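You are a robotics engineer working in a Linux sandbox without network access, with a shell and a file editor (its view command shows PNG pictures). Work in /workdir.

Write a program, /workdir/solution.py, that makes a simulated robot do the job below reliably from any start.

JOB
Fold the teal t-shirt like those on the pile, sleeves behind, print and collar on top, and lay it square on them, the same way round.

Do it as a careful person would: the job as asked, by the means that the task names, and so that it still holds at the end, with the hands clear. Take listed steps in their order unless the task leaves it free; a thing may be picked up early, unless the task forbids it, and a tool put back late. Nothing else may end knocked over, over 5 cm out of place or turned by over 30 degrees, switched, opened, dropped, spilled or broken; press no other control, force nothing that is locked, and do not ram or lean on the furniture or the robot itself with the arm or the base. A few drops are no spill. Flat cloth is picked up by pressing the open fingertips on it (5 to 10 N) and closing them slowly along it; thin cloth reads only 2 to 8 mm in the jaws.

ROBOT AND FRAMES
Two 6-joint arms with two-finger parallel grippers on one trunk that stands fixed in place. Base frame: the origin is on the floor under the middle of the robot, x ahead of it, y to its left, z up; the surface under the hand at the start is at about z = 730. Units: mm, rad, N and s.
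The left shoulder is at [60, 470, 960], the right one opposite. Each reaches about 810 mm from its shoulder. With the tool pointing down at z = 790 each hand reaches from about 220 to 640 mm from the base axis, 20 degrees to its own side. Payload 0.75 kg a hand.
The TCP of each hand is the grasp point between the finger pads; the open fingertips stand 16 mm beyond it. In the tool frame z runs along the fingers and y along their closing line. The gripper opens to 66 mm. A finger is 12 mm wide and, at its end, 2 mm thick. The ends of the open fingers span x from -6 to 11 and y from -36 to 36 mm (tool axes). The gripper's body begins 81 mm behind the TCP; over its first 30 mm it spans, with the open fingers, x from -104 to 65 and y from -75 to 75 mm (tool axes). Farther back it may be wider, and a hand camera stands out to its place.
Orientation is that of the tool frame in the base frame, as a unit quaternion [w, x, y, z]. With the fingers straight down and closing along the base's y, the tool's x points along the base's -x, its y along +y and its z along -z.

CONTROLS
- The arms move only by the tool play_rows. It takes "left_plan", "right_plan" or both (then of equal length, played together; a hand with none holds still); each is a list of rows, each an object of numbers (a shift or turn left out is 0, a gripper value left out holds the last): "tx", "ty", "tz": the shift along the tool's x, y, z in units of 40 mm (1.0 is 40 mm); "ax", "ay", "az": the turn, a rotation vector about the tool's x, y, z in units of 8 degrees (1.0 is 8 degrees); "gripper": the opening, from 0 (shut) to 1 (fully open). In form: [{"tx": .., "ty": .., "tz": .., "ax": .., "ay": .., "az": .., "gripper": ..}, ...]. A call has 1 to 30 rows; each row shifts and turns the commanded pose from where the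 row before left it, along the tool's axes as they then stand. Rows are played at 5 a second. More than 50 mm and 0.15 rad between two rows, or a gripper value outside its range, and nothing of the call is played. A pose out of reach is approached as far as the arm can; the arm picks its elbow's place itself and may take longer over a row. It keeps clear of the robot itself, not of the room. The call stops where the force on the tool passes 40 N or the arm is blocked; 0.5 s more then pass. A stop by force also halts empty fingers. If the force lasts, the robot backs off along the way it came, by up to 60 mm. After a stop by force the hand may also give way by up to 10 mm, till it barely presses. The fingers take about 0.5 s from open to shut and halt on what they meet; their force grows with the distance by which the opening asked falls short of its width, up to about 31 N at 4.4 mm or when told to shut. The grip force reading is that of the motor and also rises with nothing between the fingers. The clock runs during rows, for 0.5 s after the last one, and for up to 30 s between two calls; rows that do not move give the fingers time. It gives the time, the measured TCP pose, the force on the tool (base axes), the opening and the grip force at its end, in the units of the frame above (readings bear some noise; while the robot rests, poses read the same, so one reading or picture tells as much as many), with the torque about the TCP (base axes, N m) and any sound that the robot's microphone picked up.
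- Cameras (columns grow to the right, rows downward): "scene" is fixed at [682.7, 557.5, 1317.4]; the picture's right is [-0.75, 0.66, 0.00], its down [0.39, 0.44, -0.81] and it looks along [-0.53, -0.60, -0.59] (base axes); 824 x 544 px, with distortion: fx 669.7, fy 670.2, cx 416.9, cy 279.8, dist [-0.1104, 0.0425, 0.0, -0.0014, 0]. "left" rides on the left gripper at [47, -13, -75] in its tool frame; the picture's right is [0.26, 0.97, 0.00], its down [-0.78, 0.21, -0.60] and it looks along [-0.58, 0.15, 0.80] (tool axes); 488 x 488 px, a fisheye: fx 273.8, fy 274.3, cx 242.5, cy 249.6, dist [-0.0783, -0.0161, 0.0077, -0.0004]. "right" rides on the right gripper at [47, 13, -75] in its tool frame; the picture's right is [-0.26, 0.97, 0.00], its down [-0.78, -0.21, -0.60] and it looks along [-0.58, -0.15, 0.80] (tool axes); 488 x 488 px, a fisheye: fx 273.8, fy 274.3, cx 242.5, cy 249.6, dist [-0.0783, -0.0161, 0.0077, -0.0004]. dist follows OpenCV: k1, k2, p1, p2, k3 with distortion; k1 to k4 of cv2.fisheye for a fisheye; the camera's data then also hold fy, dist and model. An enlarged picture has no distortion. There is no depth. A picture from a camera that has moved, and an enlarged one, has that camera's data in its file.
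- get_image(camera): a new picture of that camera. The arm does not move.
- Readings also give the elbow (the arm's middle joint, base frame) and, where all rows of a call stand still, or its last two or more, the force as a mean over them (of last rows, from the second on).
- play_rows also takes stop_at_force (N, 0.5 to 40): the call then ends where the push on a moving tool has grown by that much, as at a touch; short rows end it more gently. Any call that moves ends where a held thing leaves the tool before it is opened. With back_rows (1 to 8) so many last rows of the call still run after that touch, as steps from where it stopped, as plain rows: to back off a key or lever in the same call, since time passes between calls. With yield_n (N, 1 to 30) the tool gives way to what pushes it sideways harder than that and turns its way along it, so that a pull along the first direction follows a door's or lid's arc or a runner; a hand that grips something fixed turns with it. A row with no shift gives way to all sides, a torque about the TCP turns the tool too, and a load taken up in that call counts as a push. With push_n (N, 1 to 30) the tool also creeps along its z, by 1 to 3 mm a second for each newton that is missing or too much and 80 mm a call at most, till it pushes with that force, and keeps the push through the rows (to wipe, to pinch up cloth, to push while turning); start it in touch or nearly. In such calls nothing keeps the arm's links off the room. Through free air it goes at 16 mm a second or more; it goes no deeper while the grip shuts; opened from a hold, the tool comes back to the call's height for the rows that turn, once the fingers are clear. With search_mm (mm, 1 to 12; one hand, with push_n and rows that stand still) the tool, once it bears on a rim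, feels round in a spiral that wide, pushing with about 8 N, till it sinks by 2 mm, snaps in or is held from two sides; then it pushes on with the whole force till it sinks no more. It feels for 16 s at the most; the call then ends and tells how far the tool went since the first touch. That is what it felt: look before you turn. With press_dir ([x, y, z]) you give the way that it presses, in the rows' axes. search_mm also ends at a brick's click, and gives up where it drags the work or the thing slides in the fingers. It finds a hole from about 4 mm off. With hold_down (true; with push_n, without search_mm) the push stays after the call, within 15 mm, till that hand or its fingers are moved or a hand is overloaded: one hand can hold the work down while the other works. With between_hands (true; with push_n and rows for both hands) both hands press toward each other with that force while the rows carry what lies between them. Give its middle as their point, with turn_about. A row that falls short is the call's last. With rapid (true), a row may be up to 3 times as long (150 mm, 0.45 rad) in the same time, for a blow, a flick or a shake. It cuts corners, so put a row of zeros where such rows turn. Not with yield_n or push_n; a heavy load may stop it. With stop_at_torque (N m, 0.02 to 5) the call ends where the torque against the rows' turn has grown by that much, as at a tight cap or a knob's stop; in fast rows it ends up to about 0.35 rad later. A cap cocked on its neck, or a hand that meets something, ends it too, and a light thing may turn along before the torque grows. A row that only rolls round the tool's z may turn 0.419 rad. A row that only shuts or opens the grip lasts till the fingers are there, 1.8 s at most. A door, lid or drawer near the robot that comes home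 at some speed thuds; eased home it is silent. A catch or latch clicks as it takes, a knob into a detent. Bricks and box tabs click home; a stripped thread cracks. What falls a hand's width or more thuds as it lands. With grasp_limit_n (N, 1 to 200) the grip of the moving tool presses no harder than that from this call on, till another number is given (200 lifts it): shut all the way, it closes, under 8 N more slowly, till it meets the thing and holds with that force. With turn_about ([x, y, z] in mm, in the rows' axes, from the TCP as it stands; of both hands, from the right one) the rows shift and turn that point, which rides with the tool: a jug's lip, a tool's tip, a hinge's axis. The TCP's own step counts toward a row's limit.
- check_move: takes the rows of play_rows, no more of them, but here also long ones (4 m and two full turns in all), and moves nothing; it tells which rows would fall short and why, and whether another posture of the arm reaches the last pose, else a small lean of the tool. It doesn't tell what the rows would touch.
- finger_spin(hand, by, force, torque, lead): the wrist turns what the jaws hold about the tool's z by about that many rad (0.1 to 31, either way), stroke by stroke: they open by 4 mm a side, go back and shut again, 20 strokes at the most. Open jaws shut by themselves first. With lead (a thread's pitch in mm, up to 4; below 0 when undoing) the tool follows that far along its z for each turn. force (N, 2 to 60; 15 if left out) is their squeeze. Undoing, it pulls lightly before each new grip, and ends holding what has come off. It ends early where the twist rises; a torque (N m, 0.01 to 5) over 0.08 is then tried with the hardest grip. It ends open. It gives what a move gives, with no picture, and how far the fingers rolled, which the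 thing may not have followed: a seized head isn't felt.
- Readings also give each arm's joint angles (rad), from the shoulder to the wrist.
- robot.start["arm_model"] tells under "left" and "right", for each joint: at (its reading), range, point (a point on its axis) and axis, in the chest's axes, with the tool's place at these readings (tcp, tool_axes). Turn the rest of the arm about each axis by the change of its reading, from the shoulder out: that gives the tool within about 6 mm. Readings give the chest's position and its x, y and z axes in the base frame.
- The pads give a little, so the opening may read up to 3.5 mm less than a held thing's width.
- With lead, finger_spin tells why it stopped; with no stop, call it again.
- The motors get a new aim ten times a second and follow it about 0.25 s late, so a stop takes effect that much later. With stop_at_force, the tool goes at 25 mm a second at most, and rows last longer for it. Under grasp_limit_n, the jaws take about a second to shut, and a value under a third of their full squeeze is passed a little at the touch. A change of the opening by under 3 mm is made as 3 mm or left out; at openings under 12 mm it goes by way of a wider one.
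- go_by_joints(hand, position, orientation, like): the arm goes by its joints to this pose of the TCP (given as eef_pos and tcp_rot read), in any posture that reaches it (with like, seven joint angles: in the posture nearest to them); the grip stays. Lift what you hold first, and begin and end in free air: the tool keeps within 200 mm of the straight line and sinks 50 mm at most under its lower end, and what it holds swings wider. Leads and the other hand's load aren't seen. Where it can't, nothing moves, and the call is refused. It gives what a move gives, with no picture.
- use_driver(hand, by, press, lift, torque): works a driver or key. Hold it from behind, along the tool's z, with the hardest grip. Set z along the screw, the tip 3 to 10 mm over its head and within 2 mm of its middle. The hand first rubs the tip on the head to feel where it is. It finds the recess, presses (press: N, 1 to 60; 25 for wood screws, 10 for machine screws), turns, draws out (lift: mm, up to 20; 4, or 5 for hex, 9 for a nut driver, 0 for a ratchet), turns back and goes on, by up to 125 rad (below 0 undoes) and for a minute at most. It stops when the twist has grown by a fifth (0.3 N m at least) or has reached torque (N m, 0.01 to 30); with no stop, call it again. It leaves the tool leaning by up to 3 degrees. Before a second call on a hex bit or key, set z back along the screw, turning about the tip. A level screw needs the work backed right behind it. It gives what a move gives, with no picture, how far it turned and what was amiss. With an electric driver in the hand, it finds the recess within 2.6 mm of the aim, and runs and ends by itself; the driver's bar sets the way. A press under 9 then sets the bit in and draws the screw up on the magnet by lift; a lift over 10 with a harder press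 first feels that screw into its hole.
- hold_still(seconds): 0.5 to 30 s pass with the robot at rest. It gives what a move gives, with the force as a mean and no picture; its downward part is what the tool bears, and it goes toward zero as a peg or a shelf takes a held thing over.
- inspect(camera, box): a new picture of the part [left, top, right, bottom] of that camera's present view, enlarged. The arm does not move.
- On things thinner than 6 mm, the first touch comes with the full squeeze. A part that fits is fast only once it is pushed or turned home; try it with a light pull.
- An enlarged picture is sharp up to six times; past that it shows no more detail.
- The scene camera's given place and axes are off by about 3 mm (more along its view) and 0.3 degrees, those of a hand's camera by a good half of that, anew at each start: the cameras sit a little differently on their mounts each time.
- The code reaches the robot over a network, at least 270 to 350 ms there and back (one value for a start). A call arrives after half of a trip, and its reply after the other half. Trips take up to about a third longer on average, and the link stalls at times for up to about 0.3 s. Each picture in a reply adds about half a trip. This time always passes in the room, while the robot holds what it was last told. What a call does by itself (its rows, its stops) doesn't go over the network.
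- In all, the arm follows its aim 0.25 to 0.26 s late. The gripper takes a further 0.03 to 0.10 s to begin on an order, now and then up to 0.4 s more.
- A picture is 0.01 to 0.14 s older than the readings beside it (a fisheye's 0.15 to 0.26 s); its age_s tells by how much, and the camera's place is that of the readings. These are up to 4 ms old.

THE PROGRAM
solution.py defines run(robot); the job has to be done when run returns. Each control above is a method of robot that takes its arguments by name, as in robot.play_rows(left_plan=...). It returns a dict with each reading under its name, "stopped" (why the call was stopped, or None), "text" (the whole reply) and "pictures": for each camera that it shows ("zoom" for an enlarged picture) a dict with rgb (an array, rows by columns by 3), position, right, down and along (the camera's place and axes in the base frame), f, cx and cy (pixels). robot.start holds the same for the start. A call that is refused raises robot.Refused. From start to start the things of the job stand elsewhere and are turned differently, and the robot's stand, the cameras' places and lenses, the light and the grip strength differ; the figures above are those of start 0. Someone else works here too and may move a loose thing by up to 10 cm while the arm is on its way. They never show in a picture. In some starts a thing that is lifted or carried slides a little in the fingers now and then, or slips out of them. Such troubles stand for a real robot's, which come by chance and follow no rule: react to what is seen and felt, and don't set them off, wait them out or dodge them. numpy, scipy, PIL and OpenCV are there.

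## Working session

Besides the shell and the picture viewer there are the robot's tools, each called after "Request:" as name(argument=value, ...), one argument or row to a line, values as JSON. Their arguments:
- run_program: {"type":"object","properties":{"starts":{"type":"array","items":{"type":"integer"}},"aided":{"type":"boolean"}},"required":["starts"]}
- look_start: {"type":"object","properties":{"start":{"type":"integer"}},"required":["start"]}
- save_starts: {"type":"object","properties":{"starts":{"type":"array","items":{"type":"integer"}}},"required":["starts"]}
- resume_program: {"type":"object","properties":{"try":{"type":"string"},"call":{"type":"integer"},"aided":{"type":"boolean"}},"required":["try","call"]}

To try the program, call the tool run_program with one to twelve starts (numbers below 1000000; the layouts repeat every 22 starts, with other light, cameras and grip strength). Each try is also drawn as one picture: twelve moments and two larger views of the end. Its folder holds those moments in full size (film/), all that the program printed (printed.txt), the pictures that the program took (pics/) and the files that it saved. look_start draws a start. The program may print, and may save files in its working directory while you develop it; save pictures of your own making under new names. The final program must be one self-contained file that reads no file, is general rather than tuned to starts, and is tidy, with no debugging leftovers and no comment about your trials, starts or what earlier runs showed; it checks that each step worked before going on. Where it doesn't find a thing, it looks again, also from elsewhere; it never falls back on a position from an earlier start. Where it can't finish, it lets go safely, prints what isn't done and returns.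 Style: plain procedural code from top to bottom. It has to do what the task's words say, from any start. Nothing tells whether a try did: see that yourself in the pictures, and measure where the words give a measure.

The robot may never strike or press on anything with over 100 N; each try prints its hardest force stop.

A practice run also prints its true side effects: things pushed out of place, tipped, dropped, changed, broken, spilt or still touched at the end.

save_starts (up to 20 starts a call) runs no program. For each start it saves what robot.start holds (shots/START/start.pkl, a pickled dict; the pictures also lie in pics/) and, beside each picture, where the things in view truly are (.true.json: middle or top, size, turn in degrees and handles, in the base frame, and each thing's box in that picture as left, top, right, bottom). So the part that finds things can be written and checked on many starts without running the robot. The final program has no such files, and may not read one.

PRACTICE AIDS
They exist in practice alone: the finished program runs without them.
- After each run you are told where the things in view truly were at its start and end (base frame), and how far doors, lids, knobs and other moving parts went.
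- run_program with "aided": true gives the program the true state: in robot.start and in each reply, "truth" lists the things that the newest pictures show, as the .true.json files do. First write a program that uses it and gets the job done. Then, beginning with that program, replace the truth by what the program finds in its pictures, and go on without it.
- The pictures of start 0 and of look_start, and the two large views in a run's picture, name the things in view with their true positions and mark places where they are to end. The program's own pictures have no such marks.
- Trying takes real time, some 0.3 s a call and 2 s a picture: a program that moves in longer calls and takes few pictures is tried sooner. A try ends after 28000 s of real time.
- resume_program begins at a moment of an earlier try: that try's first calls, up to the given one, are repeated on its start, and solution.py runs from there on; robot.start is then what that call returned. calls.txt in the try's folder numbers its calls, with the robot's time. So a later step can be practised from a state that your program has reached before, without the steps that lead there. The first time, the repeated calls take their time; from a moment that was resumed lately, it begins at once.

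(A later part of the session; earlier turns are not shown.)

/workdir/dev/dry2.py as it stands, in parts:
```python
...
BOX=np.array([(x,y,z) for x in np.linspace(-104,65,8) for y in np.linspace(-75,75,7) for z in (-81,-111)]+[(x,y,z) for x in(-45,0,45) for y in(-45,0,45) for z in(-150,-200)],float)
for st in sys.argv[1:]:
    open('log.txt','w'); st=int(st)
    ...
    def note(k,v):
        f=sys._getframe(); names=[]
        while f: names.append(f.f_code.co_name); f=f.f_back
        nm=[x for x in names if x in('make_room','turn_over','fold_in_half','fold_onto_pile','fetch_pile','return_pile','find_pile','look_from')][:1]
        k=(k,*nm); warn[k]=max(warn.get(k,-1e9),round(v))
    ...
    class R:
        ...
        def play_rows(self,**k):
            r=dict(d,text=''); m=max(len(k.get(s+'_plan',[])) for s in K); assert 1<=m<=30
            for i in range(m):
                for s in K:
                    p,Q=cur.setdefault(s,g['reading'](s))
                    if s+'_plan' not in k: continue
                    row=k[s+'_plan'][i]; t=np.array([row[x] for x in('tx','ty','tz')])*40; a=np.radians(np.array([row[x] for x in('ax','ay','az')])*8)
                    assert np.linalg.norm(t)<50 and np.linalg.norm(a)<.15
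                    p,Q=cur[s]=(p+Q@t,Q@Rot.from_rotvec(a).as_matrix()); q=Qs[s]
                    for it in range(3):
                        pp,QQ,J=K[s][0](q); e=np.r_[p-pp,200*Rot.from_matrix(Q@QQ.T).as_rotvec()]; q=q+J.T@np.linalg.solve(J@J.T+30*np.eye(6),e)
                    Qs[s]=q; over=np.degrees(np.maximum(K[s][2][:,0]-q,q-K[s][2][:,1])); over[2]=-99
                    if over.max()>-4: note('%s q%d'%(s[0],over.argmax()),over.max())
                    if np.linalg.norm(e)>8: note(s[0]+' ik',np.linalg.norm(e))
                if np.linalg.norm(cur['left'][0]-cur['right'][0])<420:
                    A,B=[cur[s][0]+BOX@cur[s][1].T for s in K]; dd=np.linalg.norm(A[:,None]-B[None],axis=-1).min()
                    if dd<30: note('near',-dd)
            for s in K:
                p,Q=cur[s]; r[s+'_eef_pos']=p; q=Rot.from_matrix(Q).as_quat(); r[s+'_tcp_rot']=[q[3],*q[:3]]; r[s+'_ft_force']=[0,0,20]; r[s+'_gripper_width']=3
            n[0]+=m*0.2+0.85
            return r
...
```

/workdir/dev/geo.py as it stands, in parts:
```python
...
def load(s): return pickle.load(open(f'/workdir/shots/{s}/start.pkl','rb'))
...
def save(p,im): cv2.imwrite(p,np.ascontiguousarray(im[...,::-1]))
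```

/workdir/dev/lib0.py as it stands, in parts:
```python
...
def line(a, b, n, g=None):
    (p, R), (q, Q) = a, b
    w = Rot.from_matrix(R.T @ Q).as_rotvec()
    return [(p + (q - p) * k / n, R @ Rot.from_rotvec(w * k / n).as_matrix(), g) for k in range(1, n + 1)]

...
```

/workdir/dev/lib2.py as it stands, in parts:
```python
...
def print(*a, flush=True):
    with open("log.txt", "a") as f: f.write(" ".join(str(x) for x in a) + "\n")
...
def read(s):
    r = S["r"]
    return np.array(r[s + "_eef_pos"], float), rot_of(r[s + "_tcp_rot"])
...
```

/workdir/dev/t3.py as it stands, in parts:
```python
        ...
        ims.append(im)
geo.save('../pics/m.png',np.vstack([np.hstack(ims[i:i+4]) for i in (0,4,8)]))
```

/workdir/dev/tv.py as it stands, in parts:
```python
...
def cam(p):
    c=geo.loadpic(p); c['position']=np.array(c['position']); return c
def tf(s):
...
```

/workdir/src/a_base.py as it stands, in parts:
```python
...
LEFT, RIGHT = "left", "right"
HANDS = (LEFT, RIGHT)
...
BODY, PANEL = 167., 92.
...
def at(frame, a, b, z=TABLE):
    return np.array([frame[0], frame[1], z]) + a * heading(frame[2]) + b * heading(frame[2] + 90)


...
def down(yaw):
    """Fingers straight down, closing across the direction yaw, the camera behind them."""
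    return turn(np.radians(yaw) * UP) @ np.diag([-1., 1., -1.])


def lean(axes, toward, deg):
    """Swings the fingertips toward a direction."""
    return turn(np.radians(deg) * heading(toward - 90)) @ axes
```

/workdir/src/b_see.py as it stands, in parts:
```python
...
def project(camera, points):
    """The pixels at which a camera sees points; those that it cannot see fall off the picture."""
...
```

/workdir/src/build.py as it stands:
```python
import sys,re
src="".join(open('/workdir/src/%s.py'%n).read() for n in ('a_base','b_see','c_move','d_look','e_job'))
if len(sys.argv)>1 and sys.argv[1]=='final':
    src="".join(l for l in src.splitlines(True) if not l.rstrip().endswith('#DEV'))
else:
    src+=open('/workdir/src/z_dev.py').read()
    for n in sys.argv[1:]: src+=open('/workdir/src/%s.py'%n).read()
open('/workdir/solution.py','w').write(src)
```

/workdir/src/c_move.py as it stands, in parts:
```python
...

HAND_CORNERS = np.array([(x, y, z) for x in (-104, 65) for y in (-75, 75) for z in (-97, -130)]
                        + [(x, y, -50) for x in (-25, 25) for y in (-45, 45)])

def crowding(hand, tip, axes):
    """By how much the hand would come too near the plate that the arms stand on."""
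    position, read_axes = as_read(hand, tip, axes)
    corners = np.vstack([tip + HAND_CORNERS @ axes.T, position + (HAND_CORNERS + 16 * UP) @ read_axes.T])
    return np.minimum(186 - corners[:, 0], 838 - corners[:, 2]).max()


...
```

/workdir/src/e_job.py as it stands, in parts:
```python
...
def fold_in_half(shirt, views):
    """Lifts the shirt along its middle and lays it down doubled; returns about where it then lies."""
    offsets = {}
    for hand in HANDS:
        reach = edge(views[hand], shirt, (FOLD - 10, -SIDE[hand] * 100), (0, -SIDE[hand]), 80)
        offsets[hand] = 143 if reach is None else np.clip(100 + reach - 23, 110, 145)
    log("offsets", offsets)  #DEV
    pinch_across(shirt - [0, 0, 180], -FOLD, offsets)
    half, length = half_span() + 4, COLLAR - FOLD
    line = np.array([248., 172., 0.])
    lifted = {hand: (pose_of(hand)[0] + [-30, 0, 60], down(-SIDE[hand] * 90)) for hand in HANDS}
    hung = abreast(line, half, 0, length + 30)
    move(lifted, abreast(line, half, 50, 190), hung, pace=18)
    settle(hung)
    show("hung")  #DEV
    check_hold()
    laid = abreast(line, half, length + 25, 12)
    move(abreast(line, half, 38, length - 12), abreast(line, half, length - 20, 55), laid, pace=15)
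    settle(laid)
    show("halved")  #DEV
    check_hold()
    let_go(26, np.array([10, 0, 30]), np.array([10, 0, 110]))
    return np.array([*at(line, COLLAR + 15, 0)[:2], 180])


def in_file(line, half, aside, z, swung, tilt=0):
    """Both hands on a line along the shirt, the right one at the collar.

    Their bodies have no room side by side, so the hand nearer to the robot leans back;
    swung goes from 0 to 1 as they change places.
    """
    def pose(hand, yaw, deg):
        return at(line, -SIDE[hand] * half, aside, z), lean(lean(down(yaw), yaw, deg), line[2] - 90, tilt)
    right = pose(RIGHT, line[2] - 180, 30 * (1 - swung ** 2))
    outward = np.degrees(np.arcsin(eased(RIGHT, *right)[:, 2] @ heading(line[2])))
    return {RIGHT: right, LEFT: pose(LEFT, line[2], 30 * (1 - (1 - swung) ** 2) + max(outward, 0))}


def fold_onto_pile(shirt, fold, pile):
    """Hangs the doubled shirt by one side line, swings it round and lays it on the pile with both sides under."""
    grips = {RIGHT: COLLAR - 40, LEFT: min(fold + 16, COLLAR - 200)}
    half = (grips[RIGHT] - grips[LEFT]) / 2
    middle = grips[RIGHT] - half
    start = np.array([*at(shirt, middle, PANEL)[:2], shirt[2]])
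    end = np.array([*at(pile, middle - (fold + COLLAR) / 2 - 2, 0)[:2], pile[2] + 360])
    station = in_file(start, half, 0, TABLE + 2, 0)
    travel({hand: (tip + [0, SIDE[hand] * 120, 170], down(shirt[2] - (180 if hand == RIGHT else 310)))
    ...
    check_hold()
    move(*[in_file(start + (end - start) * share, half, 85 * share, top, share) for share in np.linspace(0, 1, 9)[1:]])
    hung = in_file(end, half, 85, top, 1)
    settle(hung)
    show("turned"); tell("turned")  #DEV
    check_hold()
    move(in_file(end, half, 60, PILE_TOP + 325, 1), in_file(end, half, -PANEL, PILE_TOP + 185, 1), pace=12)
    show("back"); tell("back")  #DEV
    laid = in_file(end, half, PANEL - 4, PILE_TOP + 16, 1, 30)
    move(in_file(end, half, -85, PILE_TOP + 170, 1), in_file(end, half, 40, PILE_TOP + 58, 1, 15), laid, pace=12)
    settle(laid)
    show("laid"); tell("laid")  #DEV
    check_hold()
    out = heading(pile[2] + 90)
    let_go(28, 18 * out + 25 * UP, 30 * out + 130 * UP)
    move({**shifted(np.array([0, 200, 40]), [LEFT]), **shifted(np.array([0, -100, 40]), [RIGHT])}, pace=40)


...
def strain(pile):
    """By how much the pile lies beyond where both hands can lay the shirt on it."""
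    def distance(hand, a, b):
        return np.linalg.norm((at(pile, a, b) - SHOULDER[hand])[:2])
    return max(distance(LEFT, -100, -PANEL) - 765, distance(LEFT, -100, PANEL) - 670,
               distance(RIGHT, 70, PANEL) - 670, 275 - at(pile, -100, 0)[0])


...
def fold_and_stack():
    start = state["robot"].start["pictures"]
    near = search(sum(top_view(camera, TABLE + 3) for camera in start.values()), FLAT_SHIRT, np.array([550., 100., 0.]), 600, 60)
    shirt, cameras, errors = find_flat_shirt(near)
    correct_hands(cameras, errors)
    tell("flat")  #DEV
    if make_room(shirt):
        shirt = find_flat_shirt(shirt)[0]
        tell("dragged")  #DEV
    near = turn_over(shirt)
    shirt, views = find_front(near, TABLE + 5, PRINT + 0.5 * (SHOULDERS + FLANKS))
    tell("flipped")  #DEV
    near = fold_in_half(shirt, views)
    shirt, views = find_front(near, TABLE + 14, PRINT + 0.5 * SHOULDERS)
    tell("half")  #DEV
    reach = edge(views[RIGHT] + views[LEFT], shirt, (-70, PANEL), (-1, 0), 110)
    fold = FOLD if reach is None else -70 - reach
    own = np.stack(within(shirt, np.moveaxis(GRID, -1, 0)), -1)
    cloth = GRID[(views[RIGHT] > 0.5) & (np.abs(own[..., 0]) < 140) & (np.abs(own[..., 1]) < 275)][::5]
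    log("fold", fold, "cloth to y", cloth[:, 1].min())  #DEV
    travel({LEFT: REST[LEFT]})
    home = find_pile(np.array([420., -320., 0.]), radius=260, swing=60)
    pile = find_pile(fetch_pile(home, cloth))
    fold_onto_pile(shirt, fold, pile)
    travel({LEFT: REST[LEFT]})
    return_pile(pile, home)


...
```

```bash
cd /workdir/dev && python3 - <<'EOF'
s=open('dry2.py').read()
s=s.replace("                    if dd<30: note('near',-dd)\n","                    if dd<30: note('near',-dd)\n                    if os.environ.get('V') and in_fn(os.environ['V']) and i%3==0: print('%3.0f'%dd,*[(cur[s][0].round().astype(int),(cur[s][1][:,2]*100).round().astype(int),np.degrees(Qs[s])[[0,1,3,4,5,6]].round().astype(int)) for s in K][0],'|',*[(cur[s][0].round().astype(int),(cur[s][1][:,2]*100).round().astype(int),np.degrees(Qs[s])[[4,5,6]].round().astype(int)) for s in K][1])\n")
s=s.replace("for st in sys.argv[1:]:","def in_fn(n):\n    f=sys._getframe()\n    while f:\n        if f.f_code.co_name==n: return True\n        f=f.f_back\nfor st in sys.argv[1:]:")
open('dry2.py','w').write(s)
EOF
V=fold_onto_pile python3 dry2.py 16 | sed 's/  */ /g' | tail -48
```

```text
 11 [465 80 745] [ 0 0 -100] [ 44 59 55 0 66 -136] | [296 80 743] [ 45 0 -89] [-30 62 88]
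 11 [465 80 745] [ 0 0 -100] [ 44 59 55 0 66 -136] | [296 80 743] [ 45 0 -89] [-30 62 88]
 10 [466 88 760] [ 0 0 -100] [ 43 56 57 0 67 -137] | [295 87 759] [ 44 0 -90] [-28 65 86]
 24 [468 110 806] [ 0 0 -100] [ 41 48 63 0 69 -139] | [292 110 804] [ 51 1 -86] [-31 73 85]
 27 [468 114 858] [ 0 0 -100] [ 41 44 61 0 75 -139] | [292 113 856] [ 52 6 -85] [-31 74 85]
 30 [468 118 911] [ 0 0 -100] [ 41 41 56 0 83 -139] | [292 116 908] [ 54 10 -84] [-31 77 84]
 31 [468 118 962] [ 0 0 -100] [ 41 40 48 0 92 -139] | [292 116 960] [ 56 15 -81] [-32 77 83]
 31 [ 467 112 1012] [ 3 -2 -100] [ 41 41 37 0 100 -139] | [ 291 109 1009] [ 58 19 -79] [-32 79 82]
 23 [ 465 108 1061] [ 13 -12 -98] [ 42 35 38 0 97 -138] | [ 291 102 1058] [ 60 24 -76] [-33 79 82]
 24 [ 464 103 1110] [ 23 -21 -95] [ 42 31 36 0 94 -138] | [ 290 95 1106] [ 63 31 -71] [-35 77 83]
 23 [ 463 100 1117] [ 24 -25 -94] [ 42 29 39 1 92 -134] | [ 292 80 1114] [ 61 28 -74] [-32 80 76]
 14 [ 459 88 1137] [ 25 -34 -90] [ 42 28 38 5 89 -122] | [ 297 34 1136] [ 52 22 -83] [-26 89 54]
 18 [ 454 79 1151] [ 23 -43 -87] [ 41 28 37 10 88 -109] | [ 308 -13 1151] [ 42 24 -87] [-18 87 36]
 47 [ 446 75 1151] [ 15 -48 -86] [ 40 27 38 16 88 -92] | [ 331 -61 1151] [ 32 35 -88] [-5 78 11]
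 61 [ 433 69 1151] [ 9 -49 -87] [ 40 29 36 18 91 -72] | [ 363 -95 1151] [ 19 40 -90] [ 8 81 -17]
 62 [ 415 61 1151] [ 8 -48 -87] [ 43 27 38 17 91 -51] | [ 397 -116 1152] [ 5 41 -91] [ 16 92 -40]
 57 [ 394 49 1151] [ 11 -43 -90] [ 47 27 38 12 92 -29] | [ 428 -125 1152] [ -2 40 -91] [ 20 102 -60]
 56 [ 368 35 1151] [ 21 -38 -90] [54 23 44 3 88 -7] | [ 452 -124 1151] [ 4 45 -89] [ 21 98 -82]
 37 [ 338 13 1151] [ 34 -32 -89] [62 22 46 -9 86 17] | [ 461 -111 1151] [ 12 45 -88] [ 17 93 -100]
 23 [ 306 -15 1150] [ 50 -23 -84] [ 72 26 41 -24 89 42] | [ 458 -95 1151] [ 21 42 -88] [ 11 89 -116]
 31 [ 279 -42 1149] [ 66 -18 -73] [ 80 31 38 -38 89 64] | [ 448 -81 1151] [ 25 38 -89] [ 6 89 -127]
 41 [ 263 -62 1147] [ 75 -18 -63] [ 84 33 38 -47 88 81] | [ 434 -75 1151] [ 26 35 -90] [ 3 89 -133]
 51 [ 248 -82 1145] [ 83 -19 -52] [ 88 37 37 -55 86 101] | [ 421 -68 1152] [ 27 32 -91] [ 1 92 -140]
 53 [ 243 -88 1145] [ 85 -19 -48] [ 89 38 37 -58 85 109] | [ 417 -66 1152] [ 27 30 -91] [ 0 92 -142]
 50 [ 244 -94 1135] [ 84 -21 -51] [ 88 38 37 -56 84 109] | [ 418 -72 1142] [ 25 28 -93] [ 0 93 -142]
 42 [ 249 -112 1106] [ 78 -26 -57] [ 86 40 37 -51 80 109] | [ 423 -88 1113] [ 17 18 -97] [ 0 99 -144]
 45 [ 253 -136 1083] [ 77 -32 -55] [ 86 43 36 -51 75 113] | [ 428 -112 1090] [ 9 8 -99] [ 0 103 -146]
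 54 [ 258 -160 1059] [ 76 -38 -52] [ 85 46 37 -52 68 118] | [ 434 -135 1066] [ 0 0 -100] [ 0 107 -149]
 52 [ 263 -183 1035] [ 75 -45 -47] [ 85 49 37 -54 61 126] | [ 439 -160 1043] [ 0 0 -100] [ 0 99 -151]
 49 [ 267 -207 1010] [ 74 -52 -42] [ 84 53 36 -58 54 133] | [ 444 -185 1020] [ 0 0 -100] [ 0 92 -154]
 50 [ 272 -231 985] [ 74 -60 -31] [ 84 58 36 -68 46 147] | [ 448 -210 996] [ 0 0 -100] [ 0 86 -157]
 67 [ 276 -250 962] [ 73 -67 -9] [ 83 64 37 -95 41 180] | [ 452 -231 977] [ 0 0 -100] [ 0 82 -159]
 69 [ 277 -253 954] [ 73 -68 -6] [ 83 66 36 -99 41 184] | [ 452 -233 969] [ 0 0 -100] [ 0 80 -159]
 44 [ 274 -240 939] [ 71 -62 -32] [ 83 62 36 -71 42 152] | [ 450 -219 950] [ 0 -2 -100] [ -1 78 -157]
 35 [ 270 -215 919] [ 67 -51 -53] [ 83 60 36 -52 50 130] | [ 445 -192 926] [ 1 -7 -100] [ -4 78 -152]
 32 [ 266 -191 897] [ 63 -40 -66] [ 82 59 37 -43 57 118] | [ 440 -165 902] [ 2 -13 -99] [ -7 78 -147]
 28 [ 262 -166 874] [ 59 -28 -76] [ 82 59 38 -38 63 111] | [ 435 -138 878] [ 3 -18 -98] [ -9 80 -143]
 24 [ 258 -142 851] [ 54 -16 -82] [ 81 60 37 -33 70 104] | [ 430 -110 854] [ 4 -24 -97] [ -11 83 -140]
 23 [ 253 -117 829] [ 55 -19 -82] [ 81 52 58 -37 58 115] | [425 -84 831] [ 6 -34 -94] [ -15 91 -137]
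 4 [252 -92 809] [ 35 -27 -90] [ 76 46 71 -23 44 113] | [419 -60 810] [ 15 -38 -91] [ -20 94 -132]
 3 [251 -84 803] [ 28 -29 -91] [ 75 44 75 -17 41 111] | [417 -52 802] [ 18 -39 -90] [ -21 93 -130]
 3 [251 -84 803] [ 28 -29 -91] [ 75 44 75 -17 41 111] | [417 -52 802] [ 18 -39 -90] [ -21 93 -130]
 7 [248 -75 815] [ 38 -29 -88] [ 77 41 80 -28 40 119] | [415 -43 815] [ 20 -36 -91] [ -21 93 -129]
 31 [242 -63 854] [ 65 -29 -70] [ 84 37 87 -59 46 143] | [413 -32 858] [ 24 -31 -92] [ -22 93 -128]
 32 [241 -57 899] [ 65 -29 -70] [ 84 32 87 -55 49 137] | [411 -28 903] [ 28 -26 -92] [ -22 93 -128]
 44 [240 -21 936] [ 65 -29 -70] [ 83 23 95 -54 50 136] | [410 -41 939] [ 27 -27 -92] [ -22 98 -130]
 80 [240 79 956] [ 65 -29 -70] [ 82 4 118 -57 46 139] | [412 -89 959] [ 16 -41 -90] [ -23 108 -138]
16 sim 180 cpu 1 {('l q1', 'turn_over'): -4, ('near', 'fold_onto_pile'): -3, ('l q6', 'fold_onto_pile'): 18} ['push [180. 24. -21.6] [ 367.8 -157.2 10.4] 6', 'stroke right [-180. -24. 21.6] 18']
```

```bash
cd /workdir/dev && cat > t4.py <<'EOF'
from tv import *
from scipy.spatial.transform import Rotation as Rot
def box(x,y,z): 
    P=np.array([(a,b,c) for a in x for b in y for c in z],float)
    return [(P[i],P[j]) for i in range(8) for j in range(i) if (P[i]!=P[j]).sum()==1]
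B={(255,0,0):box((-104,-40),(-28,28),(-100,-135)),(0,255,0):box((-32,32),(-75,75),(-75,-105)),(255,255,0):box((30,85),(-35,35),(-65,-125))}
ims=[]
for s in map(int,sys.argv[1:]):
    d=geo.load(s); c=d['pictures']['scene']
    for h in HANDS:
        p=np.array(d[h+'_eef_pos']); q=d[h+'_tcp_rot']; R=Rot.from_quat([*q[1:],q[0]]).as_matrix()
        u,v=project(c,(p-R[:,2]*90)[None]); k=c['f']*150/np.linalg.norm(p-R[:,2]*90-c['position'])
        if not(60<u[0]<764 and 50<v[0]<500): continue
        M=np.array([[175/k,0,175-175/k*u[0]],[0,175/k,175-175/k*v[0]]]); im=cv2.warpAffine(np.uint8(255*(c['rgb']/255)**.6),M,(350,350),flags=cv2.INTER_CUBIC)
        for col,E in B.items():
            for e in E:
                U,V=project(c,p+np.array(e)@R.T); P=np.int32(np.c_[U,V,[1,1]]@M.T); cv2.line(im,tuple(P[0]),tuple(P[1]),col,1)
        cv2.putText(im,'%d %s'%(s,h),(3,15),0,.5,(255,0,255),1); ims.append(im)
ims=ims[:12]; ims+= [ims[0]*0]*(-len(ims)%4)
geo.save('../pics/m.png',np.vstack([np.hstack(ims[i:i+4]) for i in range(0,len(ims),4)]))
EOF
python3 t4.py 0 4 11 14 7 9 12 16 19 2 5
```

```text
(no output)
```

View /workdir/pics/m.png

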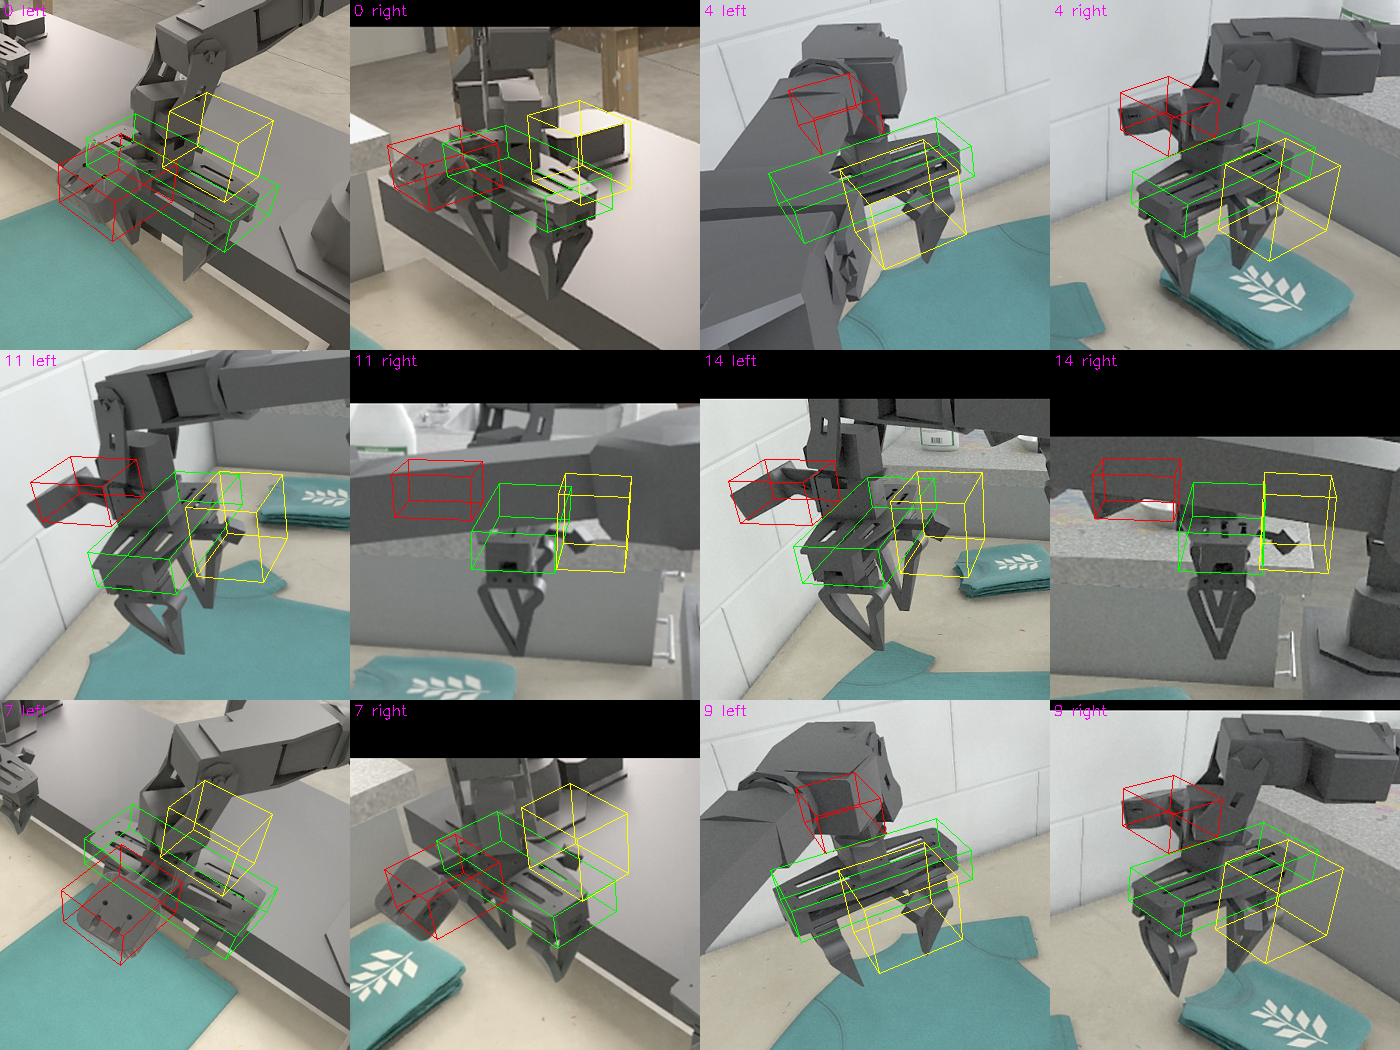

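```bash
cd /workdir/src && python3 - <<'EOF'
s=open('e_job.py').read()
a=s.index("def in_file"); b=s.index("def fold_onto_pile")
s=s[:a]+'''def in_file(line, half, aside, z, swung):
    """Both hands on a line along the shirt, the right one at the collar; swung goes from 0 to 1 as they change places.

    Their bodies have no room side by side, so they lean out of each other's way.
    """
    right, left, sideways = (np.interp(swung, [0, 0.5, 0.75, 1], leans)
                             for leans in ([30, 20, 12, 0], [0, 12, 15, 10], [0, 0, 20, 35]))
    yaw = line[2]
    return {RIGHT: (at(line, half, aside, z), lean(down(yaw - 180), yaw - 180, right)),
            LEFT: (at(line, -half, aside, z), lean(lean(down(yaw), yaw, left), yaw - 90, sideways))}


'''+s[b:]
s=s.replace("PILE_TOP + 16, 1, 30)","PILE_TOP + 16, 1)").replace("PILE_TOP + 58, 1, 15)","PILE_TOP + 58, 1)")
s=s.replace("line = np.array([248., 172., 0.])","line = np.array([254., 172., 0.])")
s=s.replace("275 - at(pile, -100, 0)[0]","260 - at(pile, -100, PANEL)[0]")
open('e_job.py','w').write(s)
s=open('c_move.py').read()
a=s.index("HAND_CORNERS = "); b=s.index("def crowding")
s=s[:a]+'''HAND_CORNERS = np.array([(x, y, z) for xs, half, zs in (((-25, 25), 45, [-50]), ((-30, 30), 75, (-91, -121)),
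                                                        ((65,), 25, (-86, -106)), ((-104,), 28, (-110, -150)))
                         for x in xs for y in (-half, half) for z in zs])


'''+s[b:]
open('c_move.py','w').write(s)
s=open('../dev/dry2.py').read()
a=s.index("BOX="); b=s.index("def in_fn")
s=s[:a]+"ls=np.linspace\nBOX=np.array([(x,y,z) for X,Y,Z in ((ls(-104,-30,6),ls(-28,28,5),ls(-95,-135,4)),(ls(-30,30,4),ls(-75,75,9),(-75,-90,-105)),((45,65),(-25,0,25),(-70,-90)),((-35,0,35),(-35,0,35),(-130,-160,-200))) for x in X for y in Y for z in Z],float)\n"+s[b:]
s=s.replace("if over.max()>-4","if over.max()>-3")
open('../dev/dry2.py','w').write(s)
EOF
python3 build.py; cd ../dev; python3 dry2.py 0 1 2 4 5 6 7 8 9 10 11 12 13 14 15 16 17 18 19 20 | cut -c1-260;  V=fold_onto_pile python3 dry2.py 16 | sed 's/  */ /g' | tail -42 | awk 'NR%2'
```

```text
0 sim 173 cpu 1 {('near', 'fold_onto_pile'): -10} ['push [130.  -24.  -11.7] [ 399.2 -188.    -9.7] 1', 'stroke right [-130.    24.    11.7] 18']
1 sim 178 cpu 1 {('near', 'fold_onto_pile'): -10} ['push [170.    0.  -20.4] [ 371.8 -176.6   -5.4] -8', 'stroke right [-170.    -0.    20.4] 18']
2 sim 173 cpu 1 {('near', 'fold_onto_pile'): -10} ['push [130.   24.   -7.8] [ 360.6 -182.2   -2.8] 0', 'stroke right [-130.   -24.     7.8] 18']
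4 sim 178 cpu 1 {('near', 'fold_onto_pile'): -10} ['push [130.  -24.   -7.8] [ 430.1 -166.6   -5.8] -1', 'stroke left [-130.    24.     7.8] 9', 'stroke right [-73.2  24.    4.4] 18']
5 sim 173 cpu 1 {('near', 'fold_onto_pile'): -10} ['push [110.   6.   0.] [ 369.6 -205.6  -14. ] 0', 'stroke right [-110.   -6.    0.] 18']
6 sim 173 cpu 1 {('near', 'fold_onto_pile'): -10} ['push [150.   18.  -13.5] [ 365.7 -185.1   -6.5] -4', 'stroke right [-150.   -18.    13.5] 18']
7 sim 178 cpu 1 {('near', 'fold_onto_pile'): -10} ['push [180.   -6.  -21.6] [ 394.  -195.3  -13.6] -3', 'stroke right [-180.     6.    21.6] 18']
Not done: no hand reaches the pile to push it back
8 sim 150 cpu 1 {('near', 'fold_onto_pile'): -10} ['push [180.  -24.   -5.4] [ 530.1 -165.6  -34.4] 3', 'TROUBLE no hand reaches the pile to push it back']
9 sim 177 cpu 1 {('near', 'fold_onto_pile'): -10} ['push [150. -12. -18.] [ 397.2 -180.1   -6. ] 1', 'stroke right [-150.   12.   18.] 18']
10 sim 178 cpu 1 {('near', 'fold_onto_pile'): -10} ['push [170.  -18.  -20.4] [ 391.4 -170.3   -1.4] 0', 'stroke right [-170.    18.    20.4] 18']
11 sim 163 cpu 1 {('near', 'fold_onto_pile'): -10} ['push [210. -24.   0.] [ 408.9 -156.3    2. ] -1', 'stroke right [-210.   24.    0.] 18']
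12 sim 174 cpu 1 {('near', 'fold_onto_pile'): -10} ['push [100. -12.   3.] [ 403.9 -214.   -22. ] -2', 'stroke right [-100.   12.   -3.] 18']
13 sim 172 cpu 1 {('near', 'fold_onto_pile'): -10} ['push [140.  -18.  -16.8] [ 377.7 -173.7   -1.8] -2', 'stroke right [-140.    18.    16.8] 18']
14 sim 179 cpu 1 {('near', 'fold_onto_pile'): -10} ['push [170.   -6.  -20.4] [ 361.9 -168.3    0.6] -1', 'stroke right [-170.     6.    20.4] 18']
15 sim 172 cpu 1 {('near', 'fold_onto_pile'): -10} ['push [90.  -6.  -8.1] [ 407.6 -204.9  -18.1] 0', 'stroke right [-90.    6.    8.1] 18']
16 sim 179 cpu 1 {('near', 'fold_onto_pile'): -10} ['push [180.   24.  -21.6] [ 367.8 -157.2   10.4] 7', 'stroke right [-180.   -24.    21.6] 18']
17 sim 163 cpu 1 {('near', 'fold_onto_pile'): -10} ['push [170.  -24.  -10.2] [ 394.9 -189.2  -10.2] -1', 'stroke right [-170.    24.    10.2] 18']
18 sim 162 cpu 1 {('near', 'fold_onto_pile'): -10} ['push [190.   -6.  -22.8] [ 395.2 -190.3  -10.8] -1', 'stroke right [-190.     6.    22.8] 18']
19 sim 177 cpu 1 {('near', 'fold_onto_pile'): -10} ['push [160.  -18.  -19.2] [ 367.9 -175.3   -3.2] -6', 'stroke right [-160.    18.    19.2] 18']
20 sim 172 cpu 1 {('near', 'fold_onto_pile'): -10} ['push [130.   18.  -15.6] [ 369.1 -174.9    0.4] 2', 'stroke right [-130.   -18.    15.6] 18']
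 37 [474 117 911] [ 0 0 -100] [ 40 42 54 0 84 -140] | [298 116 908] [ 55 11 -83] [-32 75 84]
 38 [ 473 113 1012] [ 4 -3 -100] [ 41 41 36 0 100 -139] | [ 297 109 1009] [ 58 20 -79] [-33 77 83]
 47 [ 470 103 1110] [ 24 -22 -95] [ 42 31 36 0 93 -138] | [ 296 95 1106] [ 63 31 -71] [-34 77 83]
 29 [ 464 88 1137] [ 30 -33 -90] [ 43 28 39 2 87 -122] | [ 303 34 1136] [ 50 22 -83] [-24 89 53]
 36 [ 449 74 1151] [ 26 -41 -88] [ 43 27 39 7 87 -90] | [ 336 -61 1152] [ 28 31 -91] [-4 84 10]
 53 [ 417 60 1151] [ 18 -41 -90] [ 46 27 37 9 91 -50] | [ 400 -115 1152] [ 4 36 -93] [ 14 97 -39]
 59 [ 372 36 1151] [ 7 -43 -90] [49 27 38 13 93 -8] | [ 453 -124 1151] [ 7 43 -90] [ 18 97 -82]
 50 [ 314 -11 1151] [ 5 -46 -89] [58 26 39 12 90 38] | [ 459 -95 1151] [ 21 41 -89] [ 10 90 -115]
 10 [ 252 -83 1150] [ 27 -52 -81] [73 27 41 -6 76 86] | [ 417 -66 1152] [ 27 30 -91] [ 0 92 -142]
 10 [ 253 -89 1140] [ 27 -52 -81] [73 28 42 -6 75 86] | [ 418 -72 1142] [ 25 28 -93] [ 0 93 -142]
 29 [ 261 -132 1086] [ 28 -54 -80] [74 37 38 -7 69 87] | [ 428 -112 1090] [ 9 8 -99] [ 0 103 -146]
 37 [ 270 -181 1038] [ 31 -63 -72] [74 44 38 -9 55 90] | [ 439 -160 1043] [ 0 0 -100] [ 0 99 -151]
 54 [ 279 -229 990] [ 34 -73 -59] [ 75 52 37 -12 38 95] | [ 448 -210 996] [ 0 0 -100] [ 0 86 -157]
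 57 [ 282 -249 958] [ 35 -78 -52] [ 75 57 36 -16 30 99] | [ 452 -232 965] [ 0 0 -100] [ 0 80 -159]
 29 [ 275 -205 914] [ 29 -58 -76] [74 56 36 -9 49 92] | [ 443 -184 918] [ 0 0 -100] [ 0 74 -154]
 22 [ 265 -153 867] [ 27 -52 -81] [ 74 46 63 -11 36 94] | [ 434 -132 870] [ 0 0 -100] [ 0 70 -148]
 22 [ 256 -103 822] [ 27 -52 -81] [ 73 41 83 -17 21 101] | [425 -82 825] [ 0 0 -100] [ 0 69 -144]
 19 [252 -80 801] [ 23 -52 -82] [ 72 39 90 -11 16 96] | [420 -58 804] [ 0 0 -100] [ 0 69 -142]
 22 [250 -71 813] [ 27 -52 -81] [ 73 36 93 -23 16 106] | [419 -49 816] [ 0 0 -100] [ 0 72 -141]
 22 [247 -54 901] [ 27 -52 -81] [ 72 24 95 -14 26 96] | [415 -32 904] [ 0 0 -100] [ 0 88 -139]
144 [246 83 958] [ 27 -52 -81] [ 65 -2 121 -3 25 81] | [415 -95 961] [ 0 0 -100] [ 0 87 -144]
```

```bash
cd /workdir/src && sed -i 's/\[0, 12, 15, 10\], \[0, 0, 20, 35\]/[0, 12, 16, 16], [0, 0, 20, 35]/' e_job.py && python3 build.py; cd ../dev; python3 dry2.py 0 16 11 4| cut -c1-200; grep -ho "folded teal t-shirt[^]]*\][^]]*\][^y]*yaw[^,]*," ../runs/0*_start{3,21}/*.txt | sort | uniq -c | head
```

```text
0 sim 173 cpu 1 {('near', 'fold_onto_pile'): -10} ['push [130.  -24.  -11.7] [ 399.2 -188.    -9.7] 1', 'stroke right [-130.    24.    11.7] 18']
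16 sim 179 cpu 2 {('near', 'fold_onto_pile'): -10} ['push [180.   24.  -21.6] [ 367.8 -157.2   10.4] 7', 'stroke right [-180.   -24.    21.6] 18']
11 sim 163 cpu 1 {('near', 'fold_onto_pile'): -10} ['push [210. -24.   0.] [ 408.9 -156.3    2. ] -1', 'stroke right [-210.   24.    0.] 18']
4 sim 178 cpu 1 {('near', 'fold_onto_pile'): -10} ['push [130.  -24.   -7.8] [ 430.1 -166.6   -5.8] -1', 'stroke left [-130.    24.     7.8] 9', 'stroke right [-73.2  24.    4.4] 18']
```

Request:
run_program(
  starts=[22,26,33,35,36,40,29,25],
  aided=true,
)

```text
start 22: the program ran to its end; ended at 40 s after 26 calls; force stops 0; side effects: none; picture: runs/016_start22/film.png
truly, at the start (base frame, mm): teal t-shirt middle [442.0, 136.0, 732.0], its own corners (two of the hem, then the upper outer ends) [[184.0, 13.0, 732.0], [244.0, 341.0, 732.0], [600.0, 364.0, 733.0], [510.0, -133.0, 733.0]], the middle of its top edge [642.0, 100.0, 732.0], 100% lying open; folded teal t-shirt middle [444.0, -310.0, 761.0], turned -88.0 degrees; folded teal t-shirt middle [455.0, -317.0, 740.0], turned -91.0 degrees
truly, at the end (base frame, mm): teal t-shirt middle [453.0, 133.0, 734.0], its own corners (two of the hem, then the upper outer ends) [[262.0, -3.0, 732.0], [315.0, 318.0, 741.0], [587.0, 365.0, 732.0], [492.0, -130.0, 732.0]], the middle of its top edge [628.0, 101.0, 732.0], 86% lying open; folded teal t-shirt middle [444.0, -310.0, 761.0], turned -88.0 degrees; folded teal t-shirt middle [455.0, -317.0, 740.0], turned -91.0 degrees
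Not done: the right hand cannot reach its place on the shirt

start 26: the program ran to its end; ended at 223 s after 113 calls; force stops 1, the hardest at 40 N; side effects: none; picture: runs/016_start26/film.png
truly, at the start (base frame, mm): teal t-shirt middle [499.0, 109.0, 732.0], its own corners (two of the hem, then the upper outer ends) [[295.0, -90.0, 732.0], [245.0, 239.0, 732.0], [575.0, 376.0, 733.0], [650.0, -123.0, 733.0]], the middle of its top edge [700.0, 139.0, 732.0], 100% lying open; folded teal t-shirt middle [479.0, -287.0, 761.0], turned -88.0 degrees
truly, at the end (base frame, mm): teal t-shirt middle [449.0, -274.0, 785.0], its own corners (two of the hem, then the upper outer ends) [[542.0, -248.0, 773.0], [547.0, -291.0, 773.0], [501.0, -278.0, 773.0], [465.0, -313.0, 788.0]], the middle of its top edge [552.0, -244.0, 790.0], 28% lying open; folded teal t-shirt middle [446.0, -278.0, 761.0], turned -89.0 degrees; folded teal t-shirt middle [459.0, -280.0, 740.0], turned -89.0 degrees

start 33: the program ran to its end; ended at 207 s after 100 calls; force stops 0; side effects: none; picture: runs/016_start33/film.png
truly, at the start (base frame, mm): teal t-shirt middle [501.0, 135.0, 732.0], its own corners (two of the hem, then the upper outer ends) [[248.0, 4.0, 732.0], [296.0, 334.0, 732.0], [652.0, 368.0, 733.0], [577.0, -131.0, 732.0]], the middle of its top edge [702.0, 105.0, 732.0], 100% lying open; folded teal t-shirt middle [501.0, -345.0, 761.0], turned -88.0 degrees; folded teal t-shirt middle [512.0, -352.0, 740.0], turned -91.0 degrees
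truly, at the end (base frame, mm): teal t-shirt middle [465.0, -338.0, 785.0], its own corners (two of the hem, then the upper outer ends) [[566.0, -313.0, 773.0], [563.0, -354.0, 773.0], [511.0, -335.0, 774.0], [482.0, -376.0, 792.0]], the middle of its top edge [571.0, -325.0, 785.0], 28% lying open; folded teal t-shirt middle [462.0, -337.0, 761.0], turned -92.0 degrees; folded teal t-shirt middle [470.0, -343.0, 740.0], turned -92.0 degrees

start 35: the program ran to its end; ended at 40 s after 25 calls; force stops 0; side effects: none; picture: runs/016_start35/film.png
truly, at the start (base frame, mm): teal t-shirt middle [452.0, 151.0, 732.0], its own corners (two of the hem, then the upper outer ends) [[242.0, -42.0, 732.0], [202.0, 289.0, 732.0], [536.0, 415.0, 733.0], [596.0, -86.0, 733.0]], the middle of its top edge [653.0, 175.0, 732.0], 100% lying open; folded teal t-shirt middle [436.0, -301.0, 761.0], turned -75.0 degrees; folded teal t-shirt middle [449.0, -300.0, 740.0], turned -77.0 degrees
truly, at the end (base frame, mm): teal t-shirt middle [454.0, 152.0, 734.0], its own corners (two of the hem, then the upper outer ends) [[306.0, -34.0, 732.0], [269.0, 295.0, 732.0], [519.0, 413.0, 732.0], [576.0, -86.0, 731.0]], the middle of its top edge [635.0, 174.0, 732.0], 88% lying open; folded teal t-shirt middle [436.0, -301.0, 761.0], turned -75.0 degrees; folded teal t-shirt middle [449.0, -300.0, 740.0], turned -77.0 degrees
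Not done: the left hand cannot reach its place on the shirt

start 36: the program ran to its end; ended at 41 s after 25 calls; force stops 0; side effects: none; picture: runs/016_start36/film.png
truly, at the start (base frame, mm): teal t-shirt middle [450.0, 186.0, 732.0], its own corners (two of the hem, then the upper outer ends) [[246.0, -14.0, 732.0], [196.0, 315.0, 732.0], [525.0, 453.0, 733.0], [602.0, -46.0, 733.0]], the middle of its top edge [651.0, 217.0, 732.0], 100% lying open; folded teal t-shirt middle [411.0, -331.0, 761.0], turned -69.0 degrees; folded teal t-shirt middle [424.0, -333.0, 740.0], turned -71.0 degrees
truly, at the end (base frame, mm): teal t-shirt middle [459.0, 189.0, 734.0], its own corners (two of the hem, then the upper outer ends) [[326.0, -4.0, 733.0], [264.0, 320.0, 737.0], [513.0, 451.0, 731.0], [586.0, -46.0, 732.0]], the middle of its top edge [637.0, 216.0, 732.0], 87% lying open; folded teal t-shirt middle [411.0, -331.0, 761.0], turned -69.0 degrees; folded teal t-shirt middle [424.0, -333.0, 740.0], turned -71.0 degrees
Not done: the left hand cannot reach its place on the shirt

start 40: the program ran to its end; ended at 227 s after 114 calls; force stops 1, the hardest at 40 N; side effects: none; picture: runs/016_start40/film.png
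truly, at the start (base frame, mm): teal t-shirt middle [481.0, 158.0, 732.0], its own corners (two of the hem, then the upper outer ends) [[254.0, -14.0, 732.0], [245.0, 319.0, 732.0], [589.0, 413.0, 733.0], [603.0, -91.0, 733.0]], the middle of its top edge [684.0, 163.0, 732.0], 100% lying open; folded teal t-shirt middle [417.0, -379.0, 761.0], turned -78.0 degrees; folded teal t-shirt middle [430.0, -378.0, 740.0], turned -81.0 degrees
truly, at the end (base frame, mm): teal t-shirt middle [424.0, -386.0, 786.0], its own corners (two of the hem, then the upper outer ends) [[504.0, -348.0, 773.0], [529.0, -378.0, 773.0], [477.0, -369.0, 773.0], [439.0, -415.0, 788.0]], the middle of its top edge [525.0, -352.0, 780.0], 27% lying open; folded teal t-shirt middle [419.0, -382.0, 761.0], turned -80.0 degrees; folded teal t-shirt middle [434.0, -378.0, 740.0], turned -80.0 degrees; mixing dish middle [372.0, -750.0, 928.0], turned 0.0 degrees; spray bottle middle [642.0, -700.0, 1045.0], turned 0.0 degrees
truly, parts that move: top sink counter drawer slides from 0 (shut) to 475 (open) mm: 0 at the start, 0 to 0 on the way, 0 at the end

start 29: the program ran to its end; ended at 42 s after 26 calls; force stops 0; side effects: none; picture: runs/016_start29/film.png
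truly, at the start (base frame, mm): teal t-shirt middle [437.0, 138.0, 732.0], its own corners (two of the hem, then the upper outer ends) [[201.0, -23.0, 732.0], [210.0, 310.0, 732.0], [559.0, 387.0, 733.0], [545.0, -117.0, 733.0]], the middle of its top edge [640.0, 133.0, 732.0], 100% lying open; folded teal t-shirt middle [404.0, -375.0, 761.0], turned -82.0 degrees; folded teal t-shirt middle [418.0, -377.0, 740.0], turned -85.0 degrees
truly, at the end (base frame, mm): teal t-shirt middle [444.0, 138.0, 734.0], its own corners (two of the hem, then the upper outer ends) [[270.0, -22.0, 737.0], [277.0, 307.0, 734.0], [541.0, 389.0, 732.0], [529.0, -115.0, 732.0]], the middle of its top edge [623.0, 135.0, 732.0], 88% lying open; folded teal t-shirt middle [404.0, -375.0, 761.0], turned -82.0 degrees; folded teal t-shirt middle [418.0, -377.0, 740.0], turned -85.0 degrees
Not done: the left hand cannot reach its place on the shirt

start 25: the program ran to its end; ended at 37 s after 26 calls; force stops 0; side effects: none; picture: runs/016_start25/film.png
truly, at the start (base frame, mm): teal t-shirt middle [459.0, 137.0, 732.0], its own corners (two of the hem, then the upper outer ends) [[206.0, 5.0, 732.0], [254.0, 335.0, 732.0], [609.0, 371.0, 733.0], [537.0, -129.0, 733.0]], the middle of its top edge [660.0, 108.0, 732.0], 100% lying open
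truly, at the end (base frame, mm): teal t-shirt middle [460.0, 138.0, 734.0], its own corners (two of the hem, then the upper outer ends) [[265.0, -6.0, 732.0], [308.0, 312.0, 743.0], [587.0, 377.0, 733.0], [519.0, -123.0, 732.0]], the middle of its top edge [640.0, 115.0, 732.0], 88% lying open; folded teal t-shirt middle [484.0, -367.0, 761.0], turned -97.0 degrees; folded teal t-shirt middle [493.0, -382.0, 740.0], turned -100.0 degrees
Not done: the right hand cannot reach its place on the shirt
```

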